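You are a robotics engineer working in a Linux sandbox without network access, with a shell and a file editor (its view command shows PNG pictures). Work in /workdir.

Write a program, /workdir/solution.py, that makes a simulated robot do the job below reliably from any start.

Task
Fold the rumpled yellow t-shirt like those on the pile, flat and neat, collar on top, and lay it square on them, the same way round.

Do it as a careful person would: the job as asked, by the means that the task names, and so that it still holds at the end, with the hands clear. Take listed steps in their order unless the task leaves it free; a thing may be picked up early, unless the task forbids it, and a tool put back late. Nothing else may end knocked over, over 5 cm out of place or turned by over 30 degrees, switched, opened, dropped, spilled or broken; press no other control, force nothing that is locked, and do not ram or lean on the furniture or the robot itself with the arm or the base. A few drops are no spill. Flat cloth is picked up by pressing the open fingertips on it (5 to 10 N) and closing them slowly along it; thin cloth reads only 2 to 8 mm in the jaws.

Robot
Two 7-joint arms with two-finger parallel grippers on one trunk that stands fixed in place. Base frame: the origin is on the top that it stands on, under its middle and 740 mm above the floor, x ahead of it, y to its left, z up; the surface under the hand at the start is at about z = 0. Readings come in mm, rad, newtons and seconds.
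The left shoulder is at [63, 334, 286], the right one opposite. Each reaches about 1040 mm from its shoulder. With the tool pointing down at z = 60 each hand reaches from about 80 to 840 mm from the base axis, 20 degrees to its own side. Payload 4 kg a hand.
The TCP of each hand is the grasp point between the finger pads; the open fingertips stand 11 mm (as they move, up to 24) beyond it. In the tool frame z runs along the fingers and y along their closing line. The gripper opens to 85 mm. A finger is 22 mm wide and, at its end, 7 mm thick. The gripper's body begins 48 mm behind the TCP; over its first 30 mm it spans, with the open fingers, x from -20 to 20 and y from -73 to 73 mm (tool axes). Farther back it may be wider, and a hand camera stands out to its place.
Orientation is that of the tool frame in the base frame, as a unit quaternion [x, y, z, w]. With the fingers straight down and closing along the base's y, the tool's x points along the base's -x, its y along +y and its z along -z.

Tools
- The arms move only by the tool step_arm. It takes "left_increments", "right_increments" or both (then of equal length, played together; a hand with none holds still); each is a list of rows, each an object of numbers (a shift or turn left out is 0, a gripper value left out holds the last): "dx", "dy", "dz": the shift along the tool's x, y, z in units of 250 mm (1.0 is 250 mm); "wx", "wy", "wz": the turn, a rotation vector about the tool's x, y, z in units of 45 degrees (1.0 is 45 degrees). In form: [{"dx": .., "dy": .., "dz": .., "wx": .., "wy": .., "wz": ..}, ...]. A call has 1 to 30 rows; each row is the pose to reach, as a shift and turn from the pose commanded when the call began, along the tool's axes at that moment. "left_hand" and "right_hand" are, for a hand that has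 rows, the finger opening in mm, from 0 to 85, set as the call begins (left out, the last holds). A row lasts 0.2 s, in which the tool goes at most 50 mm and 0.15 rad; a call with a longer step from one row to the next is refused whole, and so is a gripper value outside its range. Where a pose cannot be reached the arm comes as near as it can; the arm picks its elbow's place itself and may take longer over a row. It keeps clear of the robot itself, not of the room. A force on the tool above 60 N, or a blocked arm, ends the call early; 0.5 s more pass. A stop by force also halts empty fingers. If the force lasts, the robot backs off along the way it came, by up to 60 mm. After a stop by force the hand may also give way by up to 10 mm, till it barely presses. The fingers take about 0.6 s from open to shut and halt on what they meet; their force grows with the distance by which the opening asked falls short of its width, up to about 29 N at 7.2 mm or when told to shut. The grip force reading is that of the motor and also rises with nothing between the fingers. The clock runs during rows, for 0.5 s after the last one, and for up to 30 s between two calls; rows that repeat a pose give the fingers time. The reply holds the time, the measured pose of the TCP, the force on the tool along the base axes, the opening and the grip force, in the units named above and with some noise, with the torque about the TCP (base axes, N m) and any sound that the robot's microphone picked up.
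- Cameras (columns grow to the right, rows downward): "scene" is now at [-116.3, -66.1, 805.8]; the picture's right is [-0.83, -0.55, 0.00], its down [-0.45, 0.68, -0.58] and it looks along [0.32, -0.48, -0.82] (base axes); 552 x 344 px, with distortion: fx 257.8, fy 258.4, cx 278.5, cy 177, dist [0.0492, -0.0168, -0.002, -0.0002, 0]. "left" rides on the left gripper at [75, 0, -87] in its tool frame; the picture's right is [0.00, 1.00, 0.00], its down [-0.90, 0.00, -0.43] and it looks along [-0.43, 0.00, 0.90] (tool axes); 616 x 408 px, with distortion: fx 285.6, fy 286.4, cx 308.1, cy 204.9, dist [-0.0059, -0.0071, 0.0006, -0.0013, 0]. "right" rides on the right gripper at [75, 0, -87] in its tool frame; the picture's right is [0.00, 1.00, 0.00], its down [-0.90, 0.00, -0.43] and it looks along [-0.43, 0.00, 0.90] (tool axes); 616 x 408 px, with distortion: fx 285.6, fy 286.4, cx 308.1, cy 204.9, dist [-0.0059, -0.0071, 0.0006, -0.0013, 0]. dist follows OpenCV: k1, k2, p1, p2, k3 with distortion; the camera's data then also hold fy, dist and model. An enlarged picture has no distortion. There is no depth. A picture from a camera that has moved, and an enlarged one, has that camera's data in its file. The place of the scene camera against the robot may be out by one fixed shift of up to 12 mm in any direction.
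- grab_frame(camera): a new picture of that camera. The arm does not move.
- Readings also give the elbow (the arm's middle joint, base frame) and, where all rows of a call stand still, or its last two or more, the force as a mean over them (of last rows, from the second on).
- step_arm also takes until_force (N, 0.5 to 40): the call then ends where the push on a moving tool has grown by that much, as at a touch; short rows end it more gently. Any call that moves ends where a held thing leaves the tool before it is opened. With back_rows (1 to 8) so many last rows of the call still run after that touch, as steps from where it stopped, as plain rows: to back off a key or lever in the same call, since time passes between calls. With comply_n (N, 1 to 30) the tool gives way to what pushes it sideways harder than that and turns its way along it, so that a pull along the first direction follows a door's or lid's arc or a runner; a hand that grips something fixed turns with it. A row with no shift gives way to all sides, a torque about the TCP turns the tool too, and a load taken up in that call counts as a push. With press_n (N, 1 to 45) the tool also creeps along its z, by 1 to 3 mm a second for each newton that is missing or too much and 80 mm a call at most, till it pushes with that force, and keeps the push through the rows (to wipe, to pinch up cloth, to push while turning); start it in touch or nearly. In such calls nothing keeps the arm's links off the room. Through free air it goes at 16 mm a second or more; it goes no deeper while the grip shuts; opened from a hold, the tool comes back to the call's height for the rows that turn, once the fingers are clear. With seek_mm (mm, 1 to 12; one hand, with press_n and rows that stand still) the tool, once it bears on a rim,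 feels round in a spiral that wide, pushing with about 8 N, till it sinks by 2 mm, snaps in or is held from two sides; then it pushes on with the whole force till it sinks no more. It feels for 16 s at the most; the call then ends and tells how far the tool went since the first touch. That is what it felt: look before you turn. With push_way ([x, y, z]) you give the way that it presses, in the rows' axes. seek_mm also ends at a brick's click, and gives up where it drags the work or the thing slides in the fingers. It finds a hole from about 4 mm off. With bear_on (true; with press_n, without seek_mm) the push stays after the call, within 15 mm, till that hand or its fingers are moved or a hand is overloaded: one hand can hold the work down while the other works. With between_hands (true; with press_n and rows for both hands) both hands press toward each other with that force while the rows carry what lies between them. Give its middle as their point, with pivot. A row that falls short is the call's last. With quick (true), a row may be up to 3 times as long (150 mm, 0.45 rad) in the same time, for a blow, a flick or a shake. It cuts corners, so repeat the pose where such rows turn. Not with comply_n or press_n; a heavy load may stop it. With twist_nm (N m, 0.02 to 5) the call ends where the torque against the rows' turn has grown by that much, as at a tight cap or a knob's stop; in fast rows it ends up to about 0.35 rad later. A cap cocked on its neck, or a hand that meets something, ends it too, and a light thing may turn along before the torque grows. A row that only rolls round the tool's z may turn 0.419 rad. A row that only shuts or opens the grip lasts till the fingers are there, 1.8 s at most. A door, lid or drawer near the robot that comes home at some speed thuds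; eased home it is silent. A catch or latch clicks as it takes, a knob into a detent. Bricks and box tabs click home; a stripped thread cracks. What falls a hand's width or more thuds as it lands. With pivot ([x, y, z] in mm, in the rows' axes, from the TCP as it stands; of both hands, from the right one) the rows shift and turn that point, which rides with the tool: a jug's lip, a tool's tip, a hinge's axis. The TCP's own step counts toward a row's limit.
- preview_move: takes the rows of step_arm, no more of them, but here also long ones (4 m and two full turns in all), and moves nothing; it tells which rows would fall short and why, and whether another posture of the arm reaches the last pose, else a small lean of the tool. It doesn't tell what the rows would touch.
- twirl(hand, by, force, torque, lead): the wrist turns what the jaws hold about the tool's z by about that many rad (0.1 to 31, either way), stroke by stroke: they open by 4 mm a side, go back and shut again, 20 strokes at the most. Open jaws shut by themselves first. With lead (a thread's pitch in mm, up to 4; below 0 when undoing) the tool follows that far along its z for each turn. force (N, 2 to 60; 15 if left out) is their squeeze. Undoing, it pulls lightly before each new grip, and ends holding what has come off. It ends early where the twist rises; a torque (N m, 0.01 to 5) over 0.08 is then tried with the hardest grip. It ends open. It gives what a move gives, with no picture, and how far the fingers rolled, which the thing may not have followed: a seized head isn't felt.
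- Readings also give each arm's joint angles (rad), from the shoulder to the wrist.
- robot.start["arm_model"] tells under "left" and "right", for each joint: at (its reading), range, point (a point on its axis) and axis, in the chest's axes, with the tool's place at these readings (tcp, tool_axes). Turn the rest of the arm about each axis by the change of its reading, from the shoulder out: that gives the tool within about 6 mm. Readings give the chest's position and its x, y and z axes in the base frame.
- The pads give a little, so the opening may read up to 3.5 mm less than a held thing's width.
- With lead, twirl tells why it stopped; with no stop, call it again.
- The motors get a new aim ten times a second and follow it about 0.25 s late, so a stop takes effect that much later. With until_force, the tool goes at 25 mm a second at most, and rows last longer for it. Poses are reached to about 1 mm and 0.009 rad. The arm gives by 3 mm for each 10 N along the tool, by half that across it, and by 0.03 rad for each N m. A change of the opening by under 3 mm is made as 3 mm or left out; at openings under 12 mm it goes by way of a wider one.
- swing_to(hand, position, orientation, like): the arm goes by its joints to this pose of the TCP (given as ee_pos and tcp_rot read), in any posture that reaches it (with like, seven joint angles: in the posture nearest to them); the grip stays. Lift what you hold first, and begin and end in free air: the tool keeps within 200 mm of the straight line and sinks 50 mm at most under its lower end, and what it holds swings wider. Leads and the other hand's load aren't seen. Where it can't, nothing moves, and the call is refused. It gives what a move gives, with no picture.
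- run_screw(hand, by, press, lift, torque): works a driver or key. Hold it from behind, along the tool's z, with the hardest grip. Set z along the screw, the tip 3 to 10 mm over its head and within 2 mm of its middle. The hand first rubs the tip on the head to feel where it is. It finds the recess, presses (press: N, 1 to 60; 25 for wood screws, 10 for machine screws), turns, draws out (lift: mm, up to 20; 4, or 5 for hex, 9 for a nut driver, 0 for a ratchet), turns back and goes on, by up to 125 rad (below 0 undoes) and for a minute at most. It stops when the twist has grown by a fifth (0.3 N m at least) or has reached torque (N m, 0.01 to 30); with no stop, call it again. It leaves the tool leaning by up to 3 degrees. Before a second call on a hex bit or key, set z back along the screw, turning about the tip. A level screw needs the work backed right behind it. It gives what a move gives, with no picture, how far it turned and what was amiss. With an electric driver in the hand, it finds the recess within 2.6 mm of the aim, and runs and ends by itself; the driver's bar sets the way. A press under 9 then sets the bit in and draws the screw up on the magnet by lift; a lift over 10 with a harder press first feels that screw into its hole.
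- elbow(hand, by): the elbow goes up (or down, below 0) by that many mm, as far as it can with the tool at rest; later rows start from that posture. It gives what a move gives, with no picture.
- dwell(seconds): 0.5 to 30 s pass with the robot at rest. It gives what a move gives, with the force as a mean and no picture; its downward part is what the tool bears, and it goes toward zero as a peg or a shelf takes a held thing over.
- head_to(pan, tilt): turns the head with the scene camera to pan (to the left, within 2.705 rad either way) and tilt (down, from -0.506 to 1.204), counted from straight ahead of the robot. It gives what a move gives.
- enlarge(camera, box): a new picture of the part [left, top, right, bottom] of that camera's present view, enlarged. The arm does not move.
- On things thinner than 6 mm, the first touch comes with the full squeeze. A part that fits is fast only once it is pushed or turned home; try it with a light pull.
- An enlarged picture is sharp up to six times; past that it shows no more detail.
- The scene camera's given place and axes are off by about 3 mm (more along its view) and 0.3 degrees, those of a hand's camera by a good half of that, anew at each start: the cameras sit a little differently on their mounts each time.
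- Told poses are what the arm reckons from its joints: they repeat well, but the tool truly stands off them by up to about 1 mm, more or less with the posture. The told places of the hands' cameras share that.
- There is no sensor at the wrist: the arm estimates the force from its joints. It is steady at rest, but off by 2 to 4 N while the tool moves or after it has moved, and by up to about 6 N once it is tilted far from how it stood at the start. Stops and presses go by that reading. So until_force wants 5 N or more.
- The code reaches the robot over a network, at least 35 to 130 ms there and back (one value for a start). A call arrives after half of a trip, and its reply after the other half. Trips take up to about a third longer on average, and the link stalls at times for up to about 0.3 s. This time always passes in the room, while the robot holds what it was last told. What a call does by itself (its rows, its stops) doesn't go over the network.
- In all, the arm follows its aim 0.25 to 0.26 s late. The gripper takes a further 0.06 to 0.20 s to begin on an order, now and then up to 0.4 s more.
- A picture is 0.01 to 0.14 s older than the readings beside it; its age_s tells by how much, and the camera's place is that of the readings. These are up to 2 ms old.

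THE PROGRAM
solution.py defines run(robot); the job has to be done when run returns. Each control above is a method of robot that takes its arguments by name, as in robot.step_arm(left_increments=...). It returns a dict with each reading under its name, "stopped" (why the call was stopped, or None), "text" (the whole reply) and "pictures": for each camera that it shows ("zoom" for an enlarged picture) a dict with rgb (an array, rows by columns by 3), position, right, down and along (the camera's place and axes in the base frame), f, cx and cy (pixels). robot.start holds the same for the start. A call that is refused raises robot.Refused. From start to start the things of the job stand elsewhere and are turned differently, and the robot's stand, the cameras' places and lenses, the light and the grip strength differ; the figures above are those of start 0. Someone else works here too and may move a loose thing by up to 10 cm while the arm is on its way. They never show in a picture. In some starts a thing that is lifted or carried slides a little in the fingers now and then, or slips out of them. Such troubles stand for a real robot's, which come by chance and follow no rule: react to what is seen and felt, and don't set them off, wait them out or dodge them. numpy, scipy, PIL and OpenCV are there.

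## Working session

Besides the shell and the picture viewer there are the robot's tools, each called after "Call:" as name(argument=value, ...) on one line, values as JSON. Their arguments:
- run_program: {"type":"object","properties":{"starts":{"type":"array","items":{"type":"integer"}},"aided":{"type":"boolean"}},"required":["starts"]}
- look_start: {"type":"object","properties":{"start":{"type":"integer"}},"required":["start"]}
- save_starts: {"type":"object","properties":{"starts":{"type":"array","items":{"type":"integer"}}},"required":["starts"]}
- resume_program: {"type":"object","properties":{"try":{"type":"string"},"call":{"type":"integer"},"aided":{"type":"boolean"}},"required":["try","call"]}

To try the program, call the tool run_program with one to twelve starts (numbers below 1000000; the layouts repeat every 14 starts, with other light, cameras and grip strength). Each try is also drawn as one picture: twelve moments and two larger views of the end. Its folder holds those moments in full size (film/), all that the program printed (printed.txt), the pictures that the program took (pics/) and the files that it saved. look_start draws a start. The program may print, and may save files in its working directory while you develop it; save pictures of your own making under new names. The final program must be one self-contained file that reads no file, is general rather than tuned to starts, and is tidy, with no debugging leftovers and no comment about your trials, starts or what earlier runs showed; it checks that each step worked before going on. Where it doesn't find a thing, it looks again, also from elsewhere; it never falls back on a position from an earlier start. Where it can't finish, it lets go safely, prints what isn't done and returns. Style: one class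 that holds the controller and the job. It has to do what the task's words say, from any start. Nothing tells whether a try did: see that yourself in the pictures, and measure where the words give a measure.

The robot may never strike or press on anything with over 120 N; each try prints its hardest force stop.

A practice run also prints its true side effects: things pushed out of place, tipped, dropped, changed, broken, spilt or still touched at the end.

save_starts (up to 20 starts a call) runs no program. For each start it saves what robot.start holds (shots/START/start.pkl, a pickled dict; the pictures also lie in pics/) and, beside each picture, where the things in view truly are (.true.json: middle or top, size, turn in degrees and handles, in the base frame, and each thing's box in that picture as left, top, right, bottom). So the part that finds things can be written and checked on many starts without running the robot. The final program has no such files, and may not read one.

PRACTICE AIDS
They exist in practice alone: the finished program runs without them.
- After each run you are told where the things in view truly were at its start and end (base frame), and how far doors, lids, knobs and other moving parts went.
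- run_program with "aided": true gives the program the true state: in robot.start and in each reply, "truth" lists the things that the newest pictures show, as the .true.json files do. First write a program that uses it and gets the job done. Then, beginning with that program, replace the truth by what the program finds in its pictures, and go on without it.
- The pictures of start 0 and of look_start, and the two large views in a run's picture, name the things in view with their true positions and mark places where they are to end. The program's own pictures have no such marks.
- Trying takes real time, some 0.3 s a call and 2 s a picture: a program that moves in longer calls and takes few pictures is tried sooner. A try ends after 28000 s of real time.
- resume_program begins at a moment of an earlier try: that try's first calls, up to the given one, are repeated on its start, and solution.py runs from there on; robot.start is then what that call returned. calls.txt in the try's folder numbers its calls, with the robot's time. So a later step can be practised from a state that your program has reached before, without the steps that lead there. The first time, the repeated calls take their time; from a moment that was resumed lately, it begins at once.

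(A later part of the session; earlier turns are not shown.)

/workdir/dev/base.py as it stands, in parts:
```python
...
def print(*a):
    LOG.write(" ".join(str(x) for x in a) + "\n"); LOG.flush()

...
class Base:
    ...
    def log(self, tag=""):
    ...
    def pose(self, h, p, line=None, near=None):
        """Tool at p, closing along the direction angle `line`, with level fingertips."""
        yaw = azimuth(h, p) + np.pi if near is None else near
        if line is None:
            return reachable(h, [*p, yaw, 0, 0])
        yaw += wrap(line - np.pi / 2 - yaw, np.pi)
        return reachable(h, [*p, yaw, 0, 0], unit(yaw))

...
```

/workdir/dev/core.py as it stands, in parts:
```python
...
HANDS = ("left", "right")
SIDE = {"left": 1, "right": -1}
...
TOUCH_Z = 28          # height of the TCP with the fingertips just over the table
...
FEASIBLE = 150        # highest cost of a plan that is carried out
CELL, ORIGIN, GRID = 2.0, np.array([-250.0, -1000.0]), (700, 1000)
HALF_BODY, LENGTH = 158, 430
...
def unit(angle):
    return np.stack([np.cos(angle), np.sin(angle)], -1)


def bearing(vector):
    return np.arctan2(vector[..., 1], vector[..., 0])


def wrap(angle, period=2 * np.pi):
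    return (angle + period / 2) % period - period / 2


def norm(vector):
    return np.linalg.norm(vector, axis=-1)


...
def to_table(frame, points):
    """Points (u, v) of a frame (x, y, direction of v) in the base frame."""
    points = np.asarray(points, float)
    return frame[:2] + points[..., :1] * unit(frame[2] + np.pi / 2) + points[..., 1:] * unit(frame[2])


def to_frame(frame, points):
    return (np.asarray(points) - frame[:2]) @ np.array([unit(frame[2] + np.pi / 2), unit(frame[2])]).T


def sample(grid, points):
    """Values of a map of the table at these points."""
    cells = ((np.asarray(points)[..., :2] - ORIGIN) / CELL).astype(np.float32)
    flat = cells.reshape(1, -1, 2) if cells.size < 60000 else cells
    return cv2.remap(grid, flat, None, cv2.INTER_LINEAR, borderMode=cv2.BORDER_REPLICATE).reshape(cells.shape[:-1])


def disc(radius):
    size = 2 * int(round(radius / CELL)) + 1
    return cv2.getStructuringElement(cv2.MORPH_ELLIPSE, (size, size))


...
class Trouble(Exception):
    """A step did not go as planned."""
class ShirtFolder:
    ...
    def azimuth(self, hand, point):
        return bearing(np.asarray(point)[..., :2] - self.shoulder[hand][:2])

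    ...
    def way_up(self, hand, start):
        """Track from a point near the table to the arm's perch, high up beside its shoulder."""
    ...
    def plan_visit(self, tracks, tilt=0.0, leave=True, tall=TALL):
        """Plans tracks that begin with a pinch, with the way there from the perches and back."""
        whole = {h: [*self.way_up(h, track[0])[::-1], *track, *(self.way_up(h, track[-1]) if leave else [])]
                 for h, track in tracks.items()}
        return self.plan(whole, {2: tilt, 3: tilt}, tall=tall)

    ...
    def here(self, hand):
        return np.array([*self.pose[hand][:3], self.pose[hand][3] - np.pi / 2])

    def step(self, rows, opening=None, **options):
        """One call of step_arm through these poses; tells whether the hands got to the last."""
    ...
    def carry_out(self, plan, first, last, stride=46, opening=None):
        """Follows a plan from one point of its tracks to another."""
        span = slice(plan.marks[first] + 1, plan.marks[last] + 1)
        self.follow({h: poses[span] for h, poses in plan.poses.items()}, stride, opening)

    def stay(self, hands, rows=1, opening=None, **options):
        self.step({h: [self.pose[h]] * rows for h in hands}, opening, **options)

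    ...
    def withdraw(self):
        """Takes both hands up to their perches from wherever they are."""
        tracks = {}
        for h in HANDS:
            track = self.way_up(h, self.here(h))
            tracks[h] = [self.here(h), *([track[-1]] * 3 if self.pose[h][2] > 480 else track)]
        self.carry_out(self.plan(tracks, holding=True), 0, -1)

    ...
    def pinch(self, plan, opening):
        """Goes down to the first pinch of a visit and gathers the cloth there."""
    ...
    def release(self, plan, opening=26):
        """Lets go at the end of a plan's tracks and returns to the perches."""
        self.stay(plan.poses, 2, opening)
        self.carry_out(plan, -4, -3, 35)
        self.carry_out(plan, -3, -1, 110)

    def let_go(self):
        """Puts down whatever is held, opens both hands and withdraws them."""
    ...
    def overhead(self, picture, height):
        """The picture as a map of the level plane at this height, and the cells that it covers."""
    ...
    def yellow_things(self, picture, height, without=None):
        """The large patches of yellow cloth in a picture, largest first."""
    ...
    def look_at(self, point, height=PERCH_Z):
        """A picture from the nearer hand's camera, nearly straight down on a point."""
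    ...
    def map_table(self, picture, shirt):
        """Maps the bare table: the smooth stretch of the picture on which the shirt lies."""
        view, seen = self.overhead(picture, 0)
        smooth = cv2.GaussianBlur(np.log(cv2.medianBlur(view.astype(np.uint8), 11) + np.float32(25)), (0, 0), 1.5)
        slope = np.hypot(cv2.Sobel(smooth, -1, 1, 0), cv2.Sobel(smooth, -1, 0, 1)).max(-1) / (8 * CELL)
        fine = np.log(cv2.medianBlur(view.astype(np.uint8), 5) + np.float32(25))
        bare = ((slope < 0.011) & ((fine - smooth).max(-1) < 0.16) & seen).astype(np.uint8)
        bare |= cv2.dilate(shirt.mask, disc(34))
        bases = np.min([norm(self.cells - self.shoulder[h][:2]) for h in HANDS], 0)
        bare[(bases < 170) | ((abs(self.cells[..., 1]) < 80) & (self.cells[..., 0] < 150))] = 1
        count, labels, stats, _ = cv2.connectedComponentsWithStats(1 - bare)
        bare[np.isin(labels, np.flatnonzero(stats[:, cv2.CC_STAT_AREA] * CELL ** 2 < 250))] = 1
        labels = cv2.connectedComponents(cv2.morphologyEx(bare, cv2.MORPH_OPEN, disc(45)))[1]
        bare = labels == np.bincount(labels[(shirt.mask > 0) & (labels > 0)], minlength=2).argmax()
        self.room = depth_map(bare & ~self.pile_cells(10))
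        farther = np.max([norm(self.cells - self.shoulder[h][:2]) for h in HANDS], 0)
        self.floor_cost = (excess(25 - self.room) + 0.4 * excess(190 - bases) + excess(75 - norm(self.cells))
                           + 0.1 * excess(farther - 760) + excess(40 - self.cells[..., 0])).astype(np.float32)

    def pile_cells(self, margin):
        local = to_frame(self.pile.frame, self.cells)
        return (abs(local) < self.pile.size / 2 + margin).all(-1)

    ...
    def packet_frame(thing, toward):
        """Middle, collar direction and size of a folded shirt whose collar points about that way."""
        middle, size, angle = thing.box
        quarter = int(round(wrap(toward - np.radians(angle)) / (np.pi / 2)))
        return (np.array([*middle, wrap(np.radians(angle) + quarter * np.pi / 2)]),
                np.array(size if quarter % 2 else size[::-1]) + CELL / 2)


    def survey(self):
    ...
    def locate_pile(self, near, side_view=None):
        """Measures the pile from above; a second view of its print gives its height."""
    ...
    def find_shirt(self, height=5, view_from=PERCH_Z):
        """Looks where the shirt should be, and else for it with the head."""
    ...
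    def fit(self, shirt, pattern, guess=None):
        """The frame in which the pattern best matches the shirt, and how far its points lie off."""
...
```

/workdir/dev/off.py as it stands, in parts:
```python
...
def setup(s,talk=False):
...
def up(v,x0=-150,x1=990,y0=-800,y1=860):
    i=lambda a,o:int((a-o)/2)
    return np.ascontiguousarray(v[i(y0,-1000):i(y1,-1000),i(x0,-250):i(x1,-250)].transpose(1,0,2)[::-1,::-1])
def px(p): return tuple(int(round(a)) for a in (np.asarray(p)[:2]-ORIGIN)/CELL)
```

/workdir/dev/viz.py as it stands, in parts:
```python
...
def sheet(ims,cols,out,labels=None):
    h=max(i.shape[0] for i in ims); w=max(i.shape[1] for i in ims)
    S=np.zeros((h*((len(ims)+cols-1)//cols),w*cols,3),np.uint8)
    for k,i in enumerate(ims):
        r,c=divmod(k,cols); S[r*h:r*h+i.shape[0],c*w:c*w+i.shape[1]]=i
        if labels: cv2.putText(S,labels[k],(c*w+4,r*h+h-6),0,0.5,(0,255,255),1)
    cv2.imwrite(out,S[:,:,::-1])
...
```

View /workdir/v/s.png

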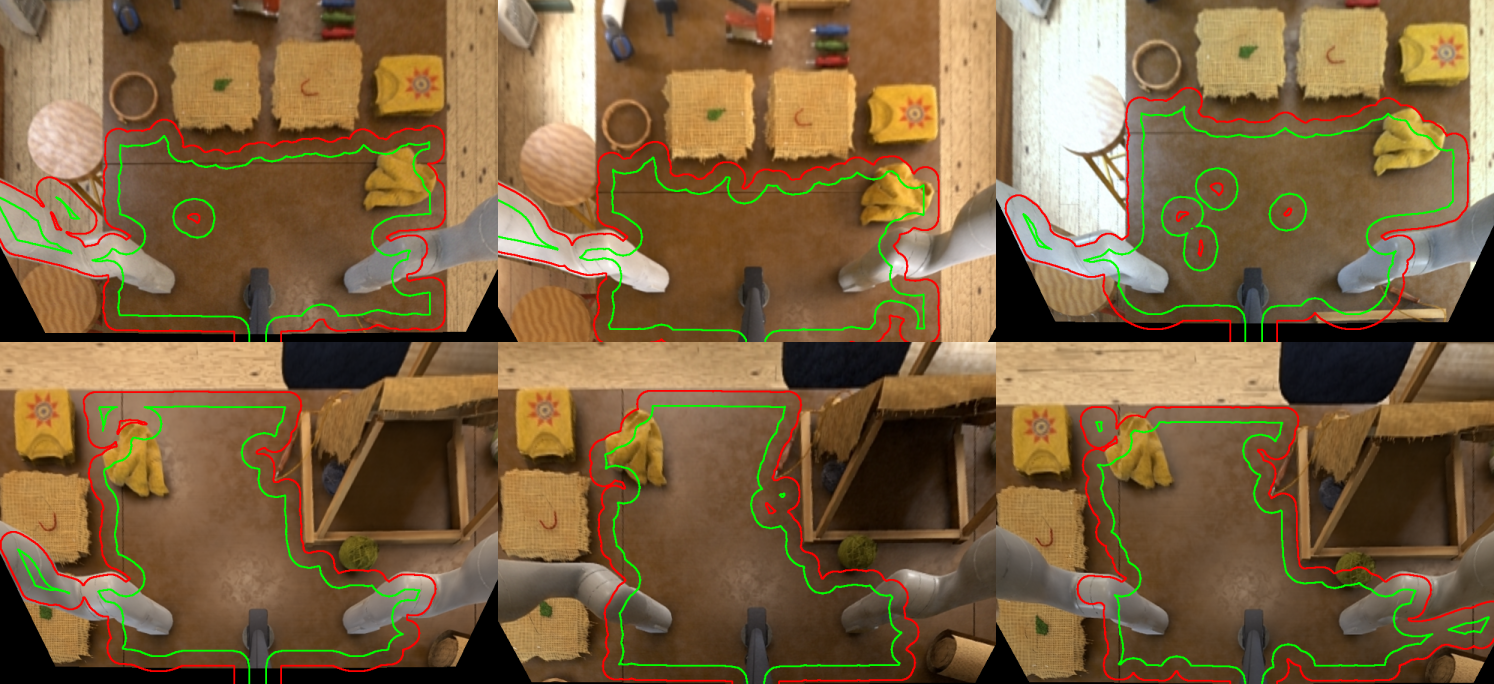

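```bash
cd /workdir; rm -f v/s.png; python3 - <<'E'
s=open('dev/core.py').read()
a=s.index("        smooth = cv2.GaussianBlur(np.log(cv2.medianBlur"); b=s.index("        bases = np.min(")
s=s[:a]+'''        coarse, fine = (np.log(cv2.medianBlur(view.astype(np.uint8), size) + np.float32(45)) for size in (11, 5))
        coarse = cv2.GaussianBlur(coarse, (0, 0), 1.5)
        slope = np.hypot(cv2.Sobel(coarse, -1, 1, 0), cv2.Sobel(coarse, -1, 0, 1)).max(-1) / (8 * CELL)
        bare = ((slope < 0.012) & ((fine - coarse).max(-1) < 0.14) & seen).astype(np.uint8)
        for thing in self.yellow_things(picture, 0, self.pile_cells(60)):
            bare |= cv2.dilate(thing.mask, disc(34))
'''+s[b:]
s+='''
    # ------------------------------------------------------------------ spreading

    @staticmethod
    def pair_tracks(starts, stations):
        """Tracks of two hands that go from their starts through stations (x, y, z, angle, span).

        x, y is the middle between the hands and angle the direction from the right to the left one.
        """
        gap = np.subtract(starts["left"], starts["right"])[:2]
        first = np.pi / 2 + wrap(bearing(gap) - np.pi / 2)
        last = np.array([*np.add(starts["left"], starts["right"])[:3] / 2, first, norm(gap)])
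        tracks = {h: [starts[h]] for h in HANDS}
        for station in np.array(stations, float):
            for share in np.linspace(0, 1, int(abs(station[3] - last[3]) / 0.5) + 2)[1:]:
                x, y, z, angle, span = last + share * (station - last)
                for h in HANDS:
                    tracks[h].append((*([x, y] + SIDE[h] * span / 2 * unit(angle)), z, starts[h][3] + angle - first))
            last = station
        return tracks

    @staticmethod
    def slope(end, heading, length):
        """Points down which a hanging shirt is lowered, so that it comes to lie behind the end."""
        return [(*(end - back * unit(heading)), z) for back, z in
                ((length + 55, length + 60), (length + 10, length - 10), (length - 50, length - 40), (20, 50), (0, 34))]

    def lay_places(self, width, length, headings, count):
        """The best few ends and headings for laying a cloth of this size on the bare table."""
        ends = self.cells[::15, ::15][self.floor_cost[::15, ::15] < 5]
        patch = np.array(list(itertools.product(np.linspace(-width / 2, width / 2, 7), np.linspace(-length, 0, 7))))
        places = []
        for heading in headings:
            points = ends[:, None] + to_table(np.array([0, 0, heading]), patch)
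            costs = np.minimum(sample(self.floor_cost, points), 200).mean(1)
            costs += 0.5 * (norm(points.mean(1) - self.work_middle) / 100) ** 2
            for _ in range(3):
                best = np.argmin(costs)
                places.append((costs[best], ends[best], heading))
                costs = costs + 1e3 * (norm(ends - ends[best]) < 50)
        return sorted(places, key=lambda place: place[0])[:count]

    def plan_lay(self, tracks):
        return self.plan({h: [*track, *self.way_up(h, track[-1])] for h, track in tracks.items()}, holding=True)

    def draw_out(self, shirt):
        """Lifts the shirt by one tip and lays it down stretched out behind the hand."""
        tips = self.tips(shirt) or [SimpleNamespace(point=shirt.outline[0], fill=0.5,
                                                    line=bearing(shirt.outline[0] - shirt.middle))]
        grasps = []
        for tip, h in itertools.product(tips, HANDS):
            start = (*(tip.point - 19 * unit(tip.line)), TOUCH_Z, tip.line)
            cost = self.plan_visit({h: [start]}, leave=False).cost
            grasps.append((cost + 60 * tip.fill + 6 * self.random.random(), h, start))
        _, hand, start = min(grasps, key=lambda grasp: grasp[0])
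        best = None
        for floor, end, heading in self.lay_places(120, 500, np.arange(16) * np.pi / 8, 14):
            turn = wrap(self.azimuth(hand, end) - self.azimuth(hand, start))
            track = [start, (*start[:2], 200, start[3]), *((*p, start[3] + turn) for p in self.slope(end, heading, 490))]
            plan = self.plan_visit({hand: track})
            if best is None or plan.cost + 4 * floor < best[0]:
                best = plan.cost + 4 * floor, plan, end - 230 * unit(heading)
        _, plan, middle = best
        if plan.cost > 4 * FEASIBLE:
            raise Trouble("the shirt is out of reach")
        if not self.pinch(plan, 40):
            raise Trouble("the pinch caught nothing")
        self.carry_out(plan, 3, -4)
        self.shirt_at = middle
        self.release(plan, 40)

    def plan_lift(self, left, right):
        """Plans to pinch two tips and to hang the shirt from them over the middle of the table."""
        starts = {h: (*(tip.point - 19 * unit(tip.line)), TOUCH_Z, tip.line) for h, tip in zip(HANDS, (left, right))}
        gap = np.subtract(starts["left"], starts["right"])[:2]
        angle = np.pi / 2 + wrap(bearing(gap) - np.pi / 2)
        if abs(angle - np.pi / 2) > 2.0:
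            return SimpleNamespace(cost=np.inf)
        middle = np.add(starts["left"], starts["right"])[:2] / 2
        return self.plan_visit(self.pair_tracks(starts, [(*middle, 120, angle, norm(gap) - 4),
                                                         (*self.work_middle, 490, np.pi / 2, norm(gap) - 4)]), leave=False)

    def tauten(self):
        """Moves the hands apart until the cloth between them is taut; returns their distance."""
        gap = (self.pose["left"] - self.pose["right"])[:2]
        way = {h: SIDE[h] * np.r_[gap / norm(gap), 0, 0, 0, 0] for h in HANDS}
        room = max((540 - norm(gap)) / 2, 5)
        self.step({h: [self.pose[h] + way[h] * d for d in np.linspace(0, room, int(room / 5) + 2)[1:]][:30] for h in HANDS},
                  until_force=5.5)
        self.step({h: [self.pose[h] - 3 * way[h]] for h in HANDS})
        return norm((self.pose["left"] - self.pose["right"])[:2])

    def lay_down(self, span, length, angles, regrasp=False):
        """Lays the shirt that hangs from both hands on the best free place."""
        starts, best = {h: self.here(h) for h in HANDS}, None
        headings = [angle + side * np.pi / 2 for angle in angles for side in (1, -1)]
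        for floor, end, heading in self.lay_places(span + 60, length, headings, 16):
            angle = angles[headings.index(heading) // 2]
            tracks = self.pair_tracks(starts, [(*p, angle, span) for p in self.slope(end, heading, length)])
            plan = self.plan_lay(tracks)
            cost = plan.cost + 4 * floor
            if regrasp:
                cost += self.plan_visit({"left": tracks["right"][-1:], "right": tracks["left"][-1:]}, leave=False).cost
            if best is None or cost < best[0]:
                best = cost, plan, end - 0.45 * length * unit(heading)
        self.finish_lay(*best[1:])

    def finish_lay(self, plan, middle):
        if plan.cost > 2 * FEASIBLE:
            raise Trouble("there is no room to lay the shirt down")
        self.carry_out(plan, 0, -4)
        self.shirt_at = middle
        self.release(plan, 36)

    def hem_tracks(self, starts, frame, span):
        end = to_table(frame, (0, 14))
        return self.pair_tracks(starts, [(*p, frame[2] + np.pi / 2, span) for p in self.slope(end, frame[2] + np.pi, 430)])

    def find_hem(self, shirt, tips):
        """The two tips that look most like the hem's corners, left one first, and how well they do."""
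        inner = np.array(list(itertools.product(np.linspace(-0.44, 0.44, 9), np.linspace(20, 200, 7))))
        outer = np.r_[[(u, -30) for u in np.linspace(-0.5, 0.5, 9)],
                      [(u, v) for u in (-0.62, 0.62) for v in np.linspace(10, 170, 6)]]
        best = 0, None
        for left, right in itertools.permutations(tips, 2):
            span = norm(left.point - right.point)
            if 250 < span < 345:
                frame = np.array([*(left.point + right.point) / 2, bearing(left.point - right.point) - np.pi / 2])
                covered, spilled = (sample(shirt.mask, to_table(frame, part * [span, 1])).mean() for part in (inner, outer))
                score = covered - spilled - abs(span - 2 * HALF_BODY + 6) / 400
                if score > best[0]:
                    best = score, (left, right)
        return best

    def lies_flat(self, shirt):
        """The shirt's frame if it lies spread out in full, else None."""
        frame, off = self.fit(shirt, self.pattern())
        pattern = self.pattern()
        panel = (abs(pattern[:, 0]) < 100) | (pattern[:, 1] < 200)
        return frame if abs(off[panel]).max() < 18 and abs(off).max() < 32 else None

    def spread_out(self):
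        """Lifts and lays the shirt until it lies flat, face down, on the working place."""
        held = None
        for _ in range(14):
            shirt = self.find_shirt()
            frame, face_up = self.lies_flat(shirt), shirt.ink > 300
            if (frame is not None and not face_up and abs(wrap(frame[2] - self.work[2])) < 0.25
                    and norm(frame[:2] - self.work[:2]) < 70):
                return shirt, frame
            tips = self.tips(shirt)
            likeness, hem = self.find_hem(shirt, tips)
            if likeness > 0.75:
                wanted = hem[::-1] if face_up else hem
                plan = self.plan_lift(*wanted)
                turning = plan.cost > 0.6 * FEASIBLE
                if turning:
                    plan = self.plan_lift(*wanted[::-1])
            else:
                plan, turning = self.choose_pair(shirt, tips, held), False
            if plan is None or plan.cost > FEASIBLE:
                self.draw_out(shirt)
                held = None
                continue
            if not self.pinch(plan, 38):
                self.let_go()
                continue
            self.carry_out(plan, 3, -1)
            span = self.tauten()
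            if turning:
                self.lay_down(span, 430, [0.0, 0.15, np.pi - 0.15, np.pi], True)
            elif 255 < span < 315:
                self.finish_lay(self.plan_lay(self.hem_tracks({h: self.here(h) for h in HANDS}, self.work, span)),
                                to_table(self.work, (0, 220)))
            else:
                self.lay_down(span, 330 if span > 430 else 420, np.pi / 2 + np.linspace(-1.2, 1.2, 9))
            held = self.released
        raise Trouble("the shirt would not lie flat")

    def choose_pair(self, shirt, tips, held):
        """Plans the next lift of a shirt whose hem does not show: by its ends, or else by a fresh tip."""
        pairs = []
        for a, b in itertools.combinations(tips, 2):
            span = norm(a.point - b.point)
            if held is None:
                merit = span / 4 if span > 300 else -np.inf
            else:
                across = unit(bearing(held[0] - held[1]) + np.pi / 2)
                old, fresh = sorted((a, b), key=lambda tip: abs((tip.point - held[0]) @ across))
                merit = abs((fresh.point - held[0]) @ across) / 4 - abs(span - 340) / 12 if span > 220 else -np.inf
                merit += 25 * (norm(held - old.point).min() < 60)
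            if merit > -np.inf:
                pairs.append((merit - 80 * (a.fill + b.fill) + 8 * self.random.random(), a, b))
        plans = [(merit, self.plan_lift(*order)) for merit, a, b in sorted(pairs, key=lambda pair: -pair[0])[:4]
                 for order in ((a, b), (b, a))]
        plans = [(plan.cost / 4 - merit, plan) for merit, plan in plans if plan.cost < FEASIBLE]
        return min(plans, key=lambda option: option[0])[1] if plans else None

    # -------------------------------------------------------------------- folding

    def plan_either_way(self, tracks, tilt=0.0):
        """Plans a visit of two tracks, giving each to the hand that suits it."""
        return min((self.plan_visit(dict(zip(HANDS, order)), tilt) for order in (tracks, tracks[::-1])),
                   key=lambda plan: plan.cost)

    @staticmethod
    def side_tracks(frame, side, grips, edges):
        """Arcs that carry the grips (u, v) over, so that the folded side's edge runs through edges (u)."""
        tracks = []
        for (u, v), edge in zip(grips, edges):
            crease = edge - side * 5
            arm = abs(u - crease)
            arc = [(arm, TOUCH_Z), (0.8 * arm, 26 + 0.45 * arm), (0.1 * arm, 26 + 0.8 * arm),
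                   (-0.6 * arm, 34 + 0.45 * arm), (8 - arm, 35)]
            tracks.append([(*to_table(frame, (crease + side * out, v)), z, frame[2] + side * np.pi / 2) for out, z in arc])
        return tracks

    def half_tracks(self, frame, grips, top):
        """Tracks that carry the hem's corners (u, v) up the back, leaving the pile's length below top (v)."""
        crease = top - self.pile.size[1] - 10
        tracks = []
        for u, v in grips:
            arm = crease - v
            arc = [(v, TOUCH_Z), (crease - 10, TOUCH_Z + 0.9 * arm), (crease + arm - 25, 80), (crease + arm, 48)]
            tracks.append([(*to_table(frame, (u, along)), z, frame[2] + np.pi) for along, z in arc])
        return tracks

    def choose_work_place(self):
        """Picks where the shirt is spread out: on bare table, with every fold in easy reach."""
        blurred = cv2.GaussianBlur(np.minimum(self.floor_cost, 60), (0, 0), 65)
        self.work_middle = self.cells.reshape(-1, 2)[np.argmin(blurred)]
        pattern, half = self.pattern(), self.pile.size[0] / 2
        weights = np.where(pattern[:, 1] > 345, 0.3, 1.0)
        hems = self.cells[::10, ::10][self.floor_cost[::10, ::10] < 5]
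        places = []
        for angle in np.linspace(-0.6, 0.6, 7):
            points = hems[:, None] + to_table(np.array([0, 0, angle]), pattern)
            costs = np.minimum(sample(self.floor_cost, points), 200) @ weights / weights.sum()
            costs += 0.3 * (norm(points.mean(1) - self.work_middle) / 100) ** 2
            for _ in range(4):
                best = np.argmin(costs)
                places.append((costs[best], np.array([*hems[best], angle])))
                costs = costs + 1e3 * (norm(hems - hems[best]) < 35)
        rated = []
        for floor, frame in sorted(places, key=lambda place: place[0])[:12]:
            moves = [self.side_tracks(frame, s, [(s * 142, 18), (s * 222, 318)], [s * half] * 2) for s in (1, -1)]
            moves.append(self.half_tracks(frame, [(half - 16, 14), (16 - half, 14)], LENGTH))
            moves.append([[(*to_table(frame, (s * 144, v)), z, frame[2] + s * np.pi / 2) for v, z in ((14, 30), (450, 430))]
                          for s in (1, -1)])
            cost = sum(min(self.plan(dict(zip(HANDS, order)), {0: 0.0}).cost for order in (tracks, tracks[::-1]))
                       for tracks in moves)
            rated.append((cost + 10 * floor, frame))
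        self.work = min(rated, key=lambda place: place[0])[1]

    @staticmethod
    def extreme(local, way):
        """The point of an outline that lies farthest that way."""
        reach = local @ way / norm(np.asarray(way, float))
        return local[reach > reach.max() - 2].mean(0)

    @staticmethod
    def edge(local, side, low, high):
        """Where the outline runs on one side (u), between two values of v."""
        band = local[(local[:, 1] > low) & (local[:, 1] < high) & (side * local[:, 0] > 0), 0]
        if not len(band):
            raise Trouble("the shirt has lost its shape")
        return np.median(band)

    def fold(self, plan, opening, what):
        if plan.cost > 2 * FEASIBLE:
            raise Trouble(f"{what} is out of reach")
        if not self.pinch(plan, opening):
            raise Trouble(f"{what} was not caught")
        self.carry_out(plan, 3, -4, 32)
        self.release(plan)

    def fold_sides(self, shirt, frame):
        """Folds both sides, with their sleeves, onto the back; returns the strip and its frame."""
        half = self.pile.size[0] / 2
        for side in (1, -1):
            local = to_frame(frame, shirt.outline)
            hem = self.extreme(local[local[:, 1] < 100], (side, -1)) + [-side * 15, 17]
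            sleeve = self.extreme(local[local[:, 1] > 200], (side, 0.3)) - [side * 17, 5]
            edges = [side * half] * 2
            if side < 0:
                edges = [(self.edge(local, 1, *band) - 3 * half) / 2 for band in ((20, 90), (280, 360))]
            self.fold(self.plan_either_way(self.side_tracks(frame, side, [hem, sleeve], edges)), 26, "the side")
            pattern = self.pattern(half, half if side < 0 else 1000)
            self.shirt_at = to_table(frame, pattern).mean(0)
            shirt = self.find_shirt(8)
            frame, off = self.fit(shirt, pattern, frame)
            if abs(off).max() > 35:
                raise Trouble("a side fold did not hold")
        return shirt, frame

    def fold_in_half(self, strip, frame):
        """Folds the hem up over the back; returns the packet, still face down, and its frame."""
        local = to_frame(frame, strip.outline)
        hem = np.median(local[(local[:, 1] < 60) & (abs(local[:, 0]) < 80), 1])
        grips = [(self.edge(local, side, hem + 15, hem + 70) - side * 17, hem + 14) for side in (1, -1)]
        self.fold(self.plan_either_way(self.half_tracks(frame, grips, local[:, 1].max()), 0.1), 38, "the hem")
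        self.shirt_at = to_table(frame, (0, LENGTH - self.pile.size[1] / 2))
        return self.check_packet(frame[2])

    def check_packet(self, toward):
        packet = self.find_shirt(16, 400)
        frame, size = self.packet_frame(packet, toward)
        if abs(size - self.pile.size).max() > 40 or packet.squareness < 0.8:
            raise Trouble("the folded shirt is not neat")
        return packet, frame

    # ------------------------------------------------------------------- stacking

    def tow(self, frame, corner, reach=102):
        """Track on which a packet, pulled by one corner of its folded end, trails onto the pile.

        corner is that corner's direction from the collar's, and reach the grip's distance from
        the packet's middle. Returns the track and a cost for its bends and for what it crosses.
        """
        trail = 198
        first = frame[2] + corner
        last = first + wrap(self.pile.frame[2] + corner - first)
        start = frame[:2] + (reach - trail) * unit(first)
        end = self.pile.frame[:2] + (reach + 8 - trail) * unit(last)
        t, pull = np.linspace(0, 1, 11)[:, None], norm(end - start)
        weights = np.hstack([2 * t ** 3 - 3 * t ** 2 + 1, t ** 3 - 2 * t ** 2 + t, 3 * t ** 2 - 2 * t ** 3, t ** 3 - t ** 2])
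        slopes = np.hstack([6 * t ** 2 - 6 * t, 3 * t ** 2 - 4 * t + 1, 6 * t - 6 * t ** 2, 3 * t ** 2 - 2 * t])
        anchors = np.array([start, pull * unit(first), end, pull * unit(last)])
        heading = first + np.unwrap(wrap(bearing(slopes @ anchors) - first))
        grip = weights @ anchors + trail * unit(heading)
        steering = abs(wrap(bearing(np.diff(grip, axis=0)) - (heading[1:] + heading[:-1]) / 2))
        left = norm(grip - grip[-1])
        z = np.minimum(45 + 0.4 * norm(grip - grip[0]), self.pile.top + np.minimum(36 + 0.7 * left, 76))
        z[0] = TOUCH_Z
        crossed = np.maximum(60 - sample(self.room, grip - reach * unit(heading)), 0).mean()
        return np.c_[grip, z, heading], 150 * (steering ** 2).mean() + 30 * steering.max() ** 2 + crossed / 4 + pull / 100

    def turn_over(self, packet, frame):
        """Hangs the packet from its folded end and lays it down face up, lined up with the pile."""
        local, (width, length) = to_frame(frame, packet.outline), self.pile.size
        starts = []
        for side in (1, -1):
            u = self.edge(local, side, local[:, 1].min() + 20, local[:, 1].min() + 70) - side * 16
            starts.append((*to_table(frame, (u, local[abs(local[:, 0] - u) < 10, 1].min() + 17)), TOUCH_Z, frame[2] + np.pi))
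        starts = dict(zip(HANDS, starts))
        grasp, span = np.add(*starts.values())[:2] / 2, norm(np.subtract(*starts.values())[:2])
        angle = np.pi / 2 + wrap(bearing(np.subtract(*starts.values())) - np.pi / 2)
        slant = np.pi - np.arctan2(width, length)
        outline = np.array(list(itertools.product((-1, 0, 1), repeat=2))) * self.pile.size / 2
        places = []
        for turn in np.linspace(-1.5, 1.5, 16):
            collar = angle + np.pi / 2 + turn
            if abs(wrap(collar - self.pile.frame[2])) < 1.0:
                for middle in self.cells[::15, ::15][self.floor_cost[::15, ::15] < 1]:
                    place = np.array([*middle, collar])
                    floor = sample(self.floor_cost, to_table(place, outline)).mean()
                    if floor < 8:
                        places.append((floor + min(self.tow(place, s * slant)[1] for s in (1, -1)), place, turn))
        best, tried = None, []
        for cost, place, turn in sorted(places, key=lambda option: option[0]):
            if len(tried) < 24 and all(norm((place - other) * [1, 1, 200]) > 55 for other in tried):
                tried.append(place)
                end, back = to_table(place, (0, 20 - length / 2)), unit(place[2])
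                stations = [(*(grasp + out * unit(angle - np.pi / 2)), z, angle, span) for out, z in ((15, 80), (125, 290))]
                stations += [(*(end + out * back), z, angle + turn, span)
                             for out, z in ((265, 300), (235, 245), (190, 215), (15, 55), (0, 42))]
                plan = self.plan_visit(self.pair_tracks(starts, stations), 0.12)
                if best is None or cost + plan.cost / 3 < best[0]:
                    best = cost + plan.cost / 3, plan, place
        if best is None:
            raise Trouble("there is no room to turn the shirt over")
        self.fold(best[1], 44, "the folded end")
        self.shirt_at = best[2][:2]
        packet, frame = self.check_packet(best[2][2])
        if packet.emblem is None:
            raise Trouble("the folded shirt does not lie face up")
        return packet, frame

    def stack(self, packet, frame):
        """Tows the packet by a corner onto the pile."""
        local, options = to_frame(frame, packet.outline), []
        for side, h in itertools.product((1, -1), HANDS):
            corner = self.extreme(local, (side, -1))
            track, cost = self.tow(frame, np.arctan2(*corner), norm(corner) - 22)
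            plan = self.plan_visit({h: track}, tall=self.pile.top + 10)
            options.append((cost + plan.cost / 3, plan))
        self.fold(min(options, key=lambda option: option[0])[1], 50, "the corner")
        self.shirt_at = self.pile.frame[:2]

    def do_job(self):
        self.withdraw()
        self.survey()
        self.choose_work_place()
        for attempt in range(3):
            try:
                strip = self.fold_sides(*self.spread_out())
                packet = self.turn_over(*self.fold_in_half(*strip))
                self.locate_pile(self.pile.frame[:2])
                self.stack(*packet)
                self.look_at(self.pile.frame[:2], 400)
                return
            except Trouble as trouble:
                print(trouble)
                self.let_go()


def run(robot):
    ShirtFolder(robot).do_job()
'''
s=s.replace('''        self.stay(plan.poses, 2, opening)
        self.carry_out(plan, -4''','''        self.released = np.array([self.pose[h][:2] for h in plan.poses])
        self.stay(plan.poses, 2, opening)
        self.carry_out(plan, -4''')
open('dev/core.py','w').write(s)
E
cat > dev/t1.py <<'E'
import sys; sys.path.insert(0,'dev')
from off import *
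ims=[]
for s in (0,4,11,2,5,7):
    f,heap,pic=setup(s)
    t=time.time(); f.choose_work_place(); print(s,'work',f.work,f.work_middle,round(time.time()-t,1))
    v=f.overhead(pic,0)[0].astype(np.uint8).copy()
    cv2.drawContours(v,cv2.findContours((f.room>0).astype(np.uint8),cv2.RETR_LIST,1)[0],-1,(255,0,0),2)
    fr=f.work; half=94.5
    cv2.polylines(v,[np.array([px(p) for p in to_table(fr,f.pattern())])],True,(255,255,0),2)
    for sd in (1,-1):
        p=f.plan_either_way(f.side_tracks(fr,sd,[(sd*142,18),(sd*222,318)],[sd*half]*2)); print('  side',sd,round(p.cost,1),{h:q[p.marks[3]] for h,q in p.poses.items()})
    p=f.plan_either_way(f.half_tracks(fr,[(half-16,14),(16-half,14)],LENGTH),0.1); print('  half',round(p.cost,1),{h:q[p.marks[3]] for h,q in p.poses.items()})
    def fold(plan,o,what):
        print('  ',what,round(plan.cost,1),{h:q[plan.marks[-4]] for h,q in plan.poses.items()})
        for q in plan.poses.values(): cv2.polylines(v,[np.array([px(p) for p in q[plan.marks[3]:plan.marks[-4]+1]])],False,(0,255,255),2)
    f.fold=fold
    def packet(fr):
        o=np.array([(u,w) for u in np.arange(-94,95,2.) for w in (-114,114)]+[(u,w) for w in np.arange(-114,115,2.) for u in (-94,94)])
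        for p in to_table(fr,o): cv2.circle(v,px(p),1,(255,255,255))
        return SimpleNamespace(outline=to_table(fr,o),emblem=1),fr
    f.check_packet=lambda toward: packet(np.array([*f.shirt_at,toward]))
    t=time.time(); pk=f.turn_over(*packet(np.array([*to_table(fr,(0,315)),fr[2]]))); print('  at',pk[1],round(time.time()-t,1))
    f.stack(*pk)
    f.pinch=lambda plan,o: (fold(plan,o,'draw'),True)[1]; f.carry_out=f.release=lambda *a:None
    t=time.time(); f.draw_out(heap); print(time.time()-t)
    ims.append(up(v))
sheet([cv2.resize(i,None,fx=0.6,fy=0.6,interpolation=cv2.INTER_AREA) for i in ims],3,'v/s.png')
E
python3 dev/t1.py
```

```text
0 work [ 90.  -40.    0.4] [294.   4.] 6.5
  side 1 7.0 {'left': array([296.45, 288.31,  28.  ,   3.54,  -0.13,  -0.05]), 'right': array([51.28, 97.8 , 28.  ,  3.54, -0.13, -0.05])}
  side -1 9.4 {'left': array([ 469.35, -120.64,   28.  ,    0.4 ,    0.19,    0.08]), 'right': array([ 161.88, -163.78,   28.  ,    3.54,   -0.26,   -0.11])}
  half 88.4 {'left': array([ 133.46, -106.85,   28.  ,    1.97,   -0.07,    0.43]), 'right': array([72.33, 37.76, 28.  ,  5.11,  0.36, -0.61])}
   the folded end 75.9 {'left': array([ 432.38, -238.84,   42.  ,    0.47,    0.  ,   -0.45]), 'right': array([ 293.35, -309.6 ,   42.  ,    3.61,    0.  ,    0.45])}
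  at [ 320.   -190.      2.04] 4.7
   the corner 4.3 {'right': array([ 772.16, -582.84,   78.  ,    3.89,    0.15,   -0.15])}
   draw 4.0 {'right': array([140.  , 140.  ,  34.  ,   2.58,   0.  ,   0.  ])}
0.7353074550628662
4 work [70.   0.  -0.4] [250.   2.] 5.3
  side 1 51.4 {'left': array([141.88, 123.78,  28.  ,   2.74,  -0.13,   0.05]), 'right': array([449.35,  80.64,  28.  ,   5.88,   0.45,  -0.19])}
  side -1 12.1 {'left': array([  31.28, -137.8 ,   28.  ,    2.74,   -0.19,    0.08]), 'right': array([ 276.45, -328.31,   28.  ,    2.74,   -0.13,    0.05])}
  half 85.5 {'left': array([ 52.33, -77.76,  28.  ,   1.17,   0.34,   0.54]), 'right': array([113.46,  66.85,  28.  ,   4.31,  -0.1 ,  -0.49])}
   the folded end 34.2 {'left': array([235.17, -83.76,  42.  ,   3.01,  -0.3 ,   0.  ]), 'right': array([ 80.47, -63.66,  42.  ,   3.01,   0.  ,   0.  ])}
  at [170.    20.     1.44] 6.8
   the corner 3.4 {'right': array([ 672.75, -582.3 ,   78.  ,    3.89,    0.  ,    0.  ])}
   draw 5.2 {'right': array([170.  , 170.  ,  34.  ,   5.41,   0.  ,   0.  ])}
0.7066071033477783
11 work [ 170.  -160.     0.6] [346.  -2.] 6.0
  side 1 5.8 {'left': array([307.11, 202.78,  28.  ,   3.74,  -0.06,  -0.04]), 'right': array([104.68, -32.64,  28.  ,   3.74,   0.  ,  -0.  ])}
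  side -1 10.6 {'left': array([ 557.81, -163.67,   28.  ,    0.6 ,    0.17,    0.12]), 'right': array([ 265.04, -267.03,   28.  ,    3.74,   -0.12,   -0.08])}
  half 16.6 {'left': array([137.23, -87.31,  28.  ,   2.17,   0.12,  -0.  ]), 'right': array([ 225.88, -216.88,   28.  ,    2.17,   -0.31,    0.63])}
   the folded end 19.3 {'left': array([ 529.84, -305.54,   42.  ,    0.67,    0.  ,   -0.45]), 'right': array([ 407.64, -402.51,   42.  ,    0.67,    0.  ,    0.15])}
  at [ 410.   -280.      2.24] 5.3
   the corner 10.8 {'right': array([ 869.58, -684.16,   78.  ,    3.86,    0.6 ,   -0.15])}
   draw 3.4 {'right': array([170.  , 170.  ,  34.  ,   2.88,   0.  ,   0.  ])}
1.1129834651947021
2 work [210.    0.    0.6] [392. 126.] 7.7
  side 1 4.7 {'left': array([347.11, 362.78,  28.  ,   0.6 ,   0.  ,  -0.  ]), 'right': array([144.68, 127.36,  28.  ,   3.74,   0.  ,  -0.  ])}
  side -1 11.9 {'left': array([597.81,  -3.67,  28.  ,   3.74,   0.  ,   0.  ]), 'right': array([ 305.04, -107.03,   28.  ,    3.74,   -0.23,   -0.16])}
  half 21.9 {'left': array([177.23,  72.69,  28.  ,   2.17,   0.08,   0.06]), 'right': array([265.88, -56.88,  28.  ,   2.17,   0.08,   0.06])}
   the folded end 19.4 {'left': array([297.23, 212.44,  42.  ,   1.87,  -0.15,  -0.15]), 'right': array([343.33,  63.41,  42.  ,   1.87,   0.  ,   0.3 ])}
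  at [230.   110.     3.44] 7.4
   the corner 7.9 {'left': array([784.55, 769.27,  78.  ,   2.3 ,   0.45,   0.15])}
   draw 3.5 {'left': array([560.  , 260.  ,  34.  ,   2.54,   0.  ,   0.  ])}
0.7714755535125732
5 work [210.  240.   -0.6] [396. 124.] 7.2
  side 1 18.3 {'left': array([597.81, 243.67,  28.  ,   2.54,  -0.  ,   0.  ]), 'right': array([305.04, 347.03,  28.  ,   2.54,  -0.17,   0.12])}
  side -1 18.3 {'left': array([144.68, 112.64,  28.  ,   2.54,  -0.12,   0.08]), 'right': array([ 347.11, -122.78,   28.  ,    5.68,    0.29,   -0.2 ])}
  half 12.5 {'left': array([265.88, 296.88,  28.  ,   4.11,  -0.15,  -0.4 ]), 'right': array([177.23, 167.31,  28.  ,   4.11,   0.2 ,   0.12])}
   the folded end 17.4 {'left': array([297.23, 212.44,  42.  ,   5.01,  -0.15,  -0.15]), 'right': array([343.33,  63.41,  42.  ,   5.01,   0.  ,   0.3 ])}
  at [230.   110.     3.44] 8.8
   the corner 7.9 {'left': array([782.22, 771.84,  78.  ,   2.32,   0.45,   0.15])}
   draw 3.5 {'left': array([560.  , 260.  ,  34.  ,   1.99,   0.  ,   0.  ])}
1.6227643489837646
7 work [210.    0.    0.6] [394. 136.] 9.8
  side 1 4.1 {'left': array([347.11, 362.78,  28.  ,   3.74,  -0.06,  -0.04]), 'right': array([144.68, 127.36,  28.  ,   3.74,   0.  ,  -0.  ])}
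  side -1 13.1 {'left': array([597.81,  -3.67,  28.  ,   3.74,   0.  ,   0.  ]), 'right': array([ 305.04, -107.03,   28.  ,    3.74,   -0.29,   -0.2 ])}
  half 23.7 {'left': array([265.88, -56.88,  28.  ,   2.17,   0.16,  -0.06]), 'right': array([177.23,  72.69,  28.  ,   5.31,   0.32,  -0.29])}
   the folded end 26.0 {'left': array([245.54, 223.76,  42.  ,   2.07,  -0.3 ,  -0.3 ]), 'right': array([320.33,  86.85,  42.  ,   2.07,   0.  ,   0.3 ])}
  at [200.   110.     3.64] 10.2
   the corner 6.7 {'left': array([734.91, 768.87,  78.  ,   2.29,   0.3 ,   0.15])}
   draw 3.5 {'left': array([530.  , 290.  ,  34.  ,   2.73,   0.  ,   0.  ])}
1.366356372833252
```

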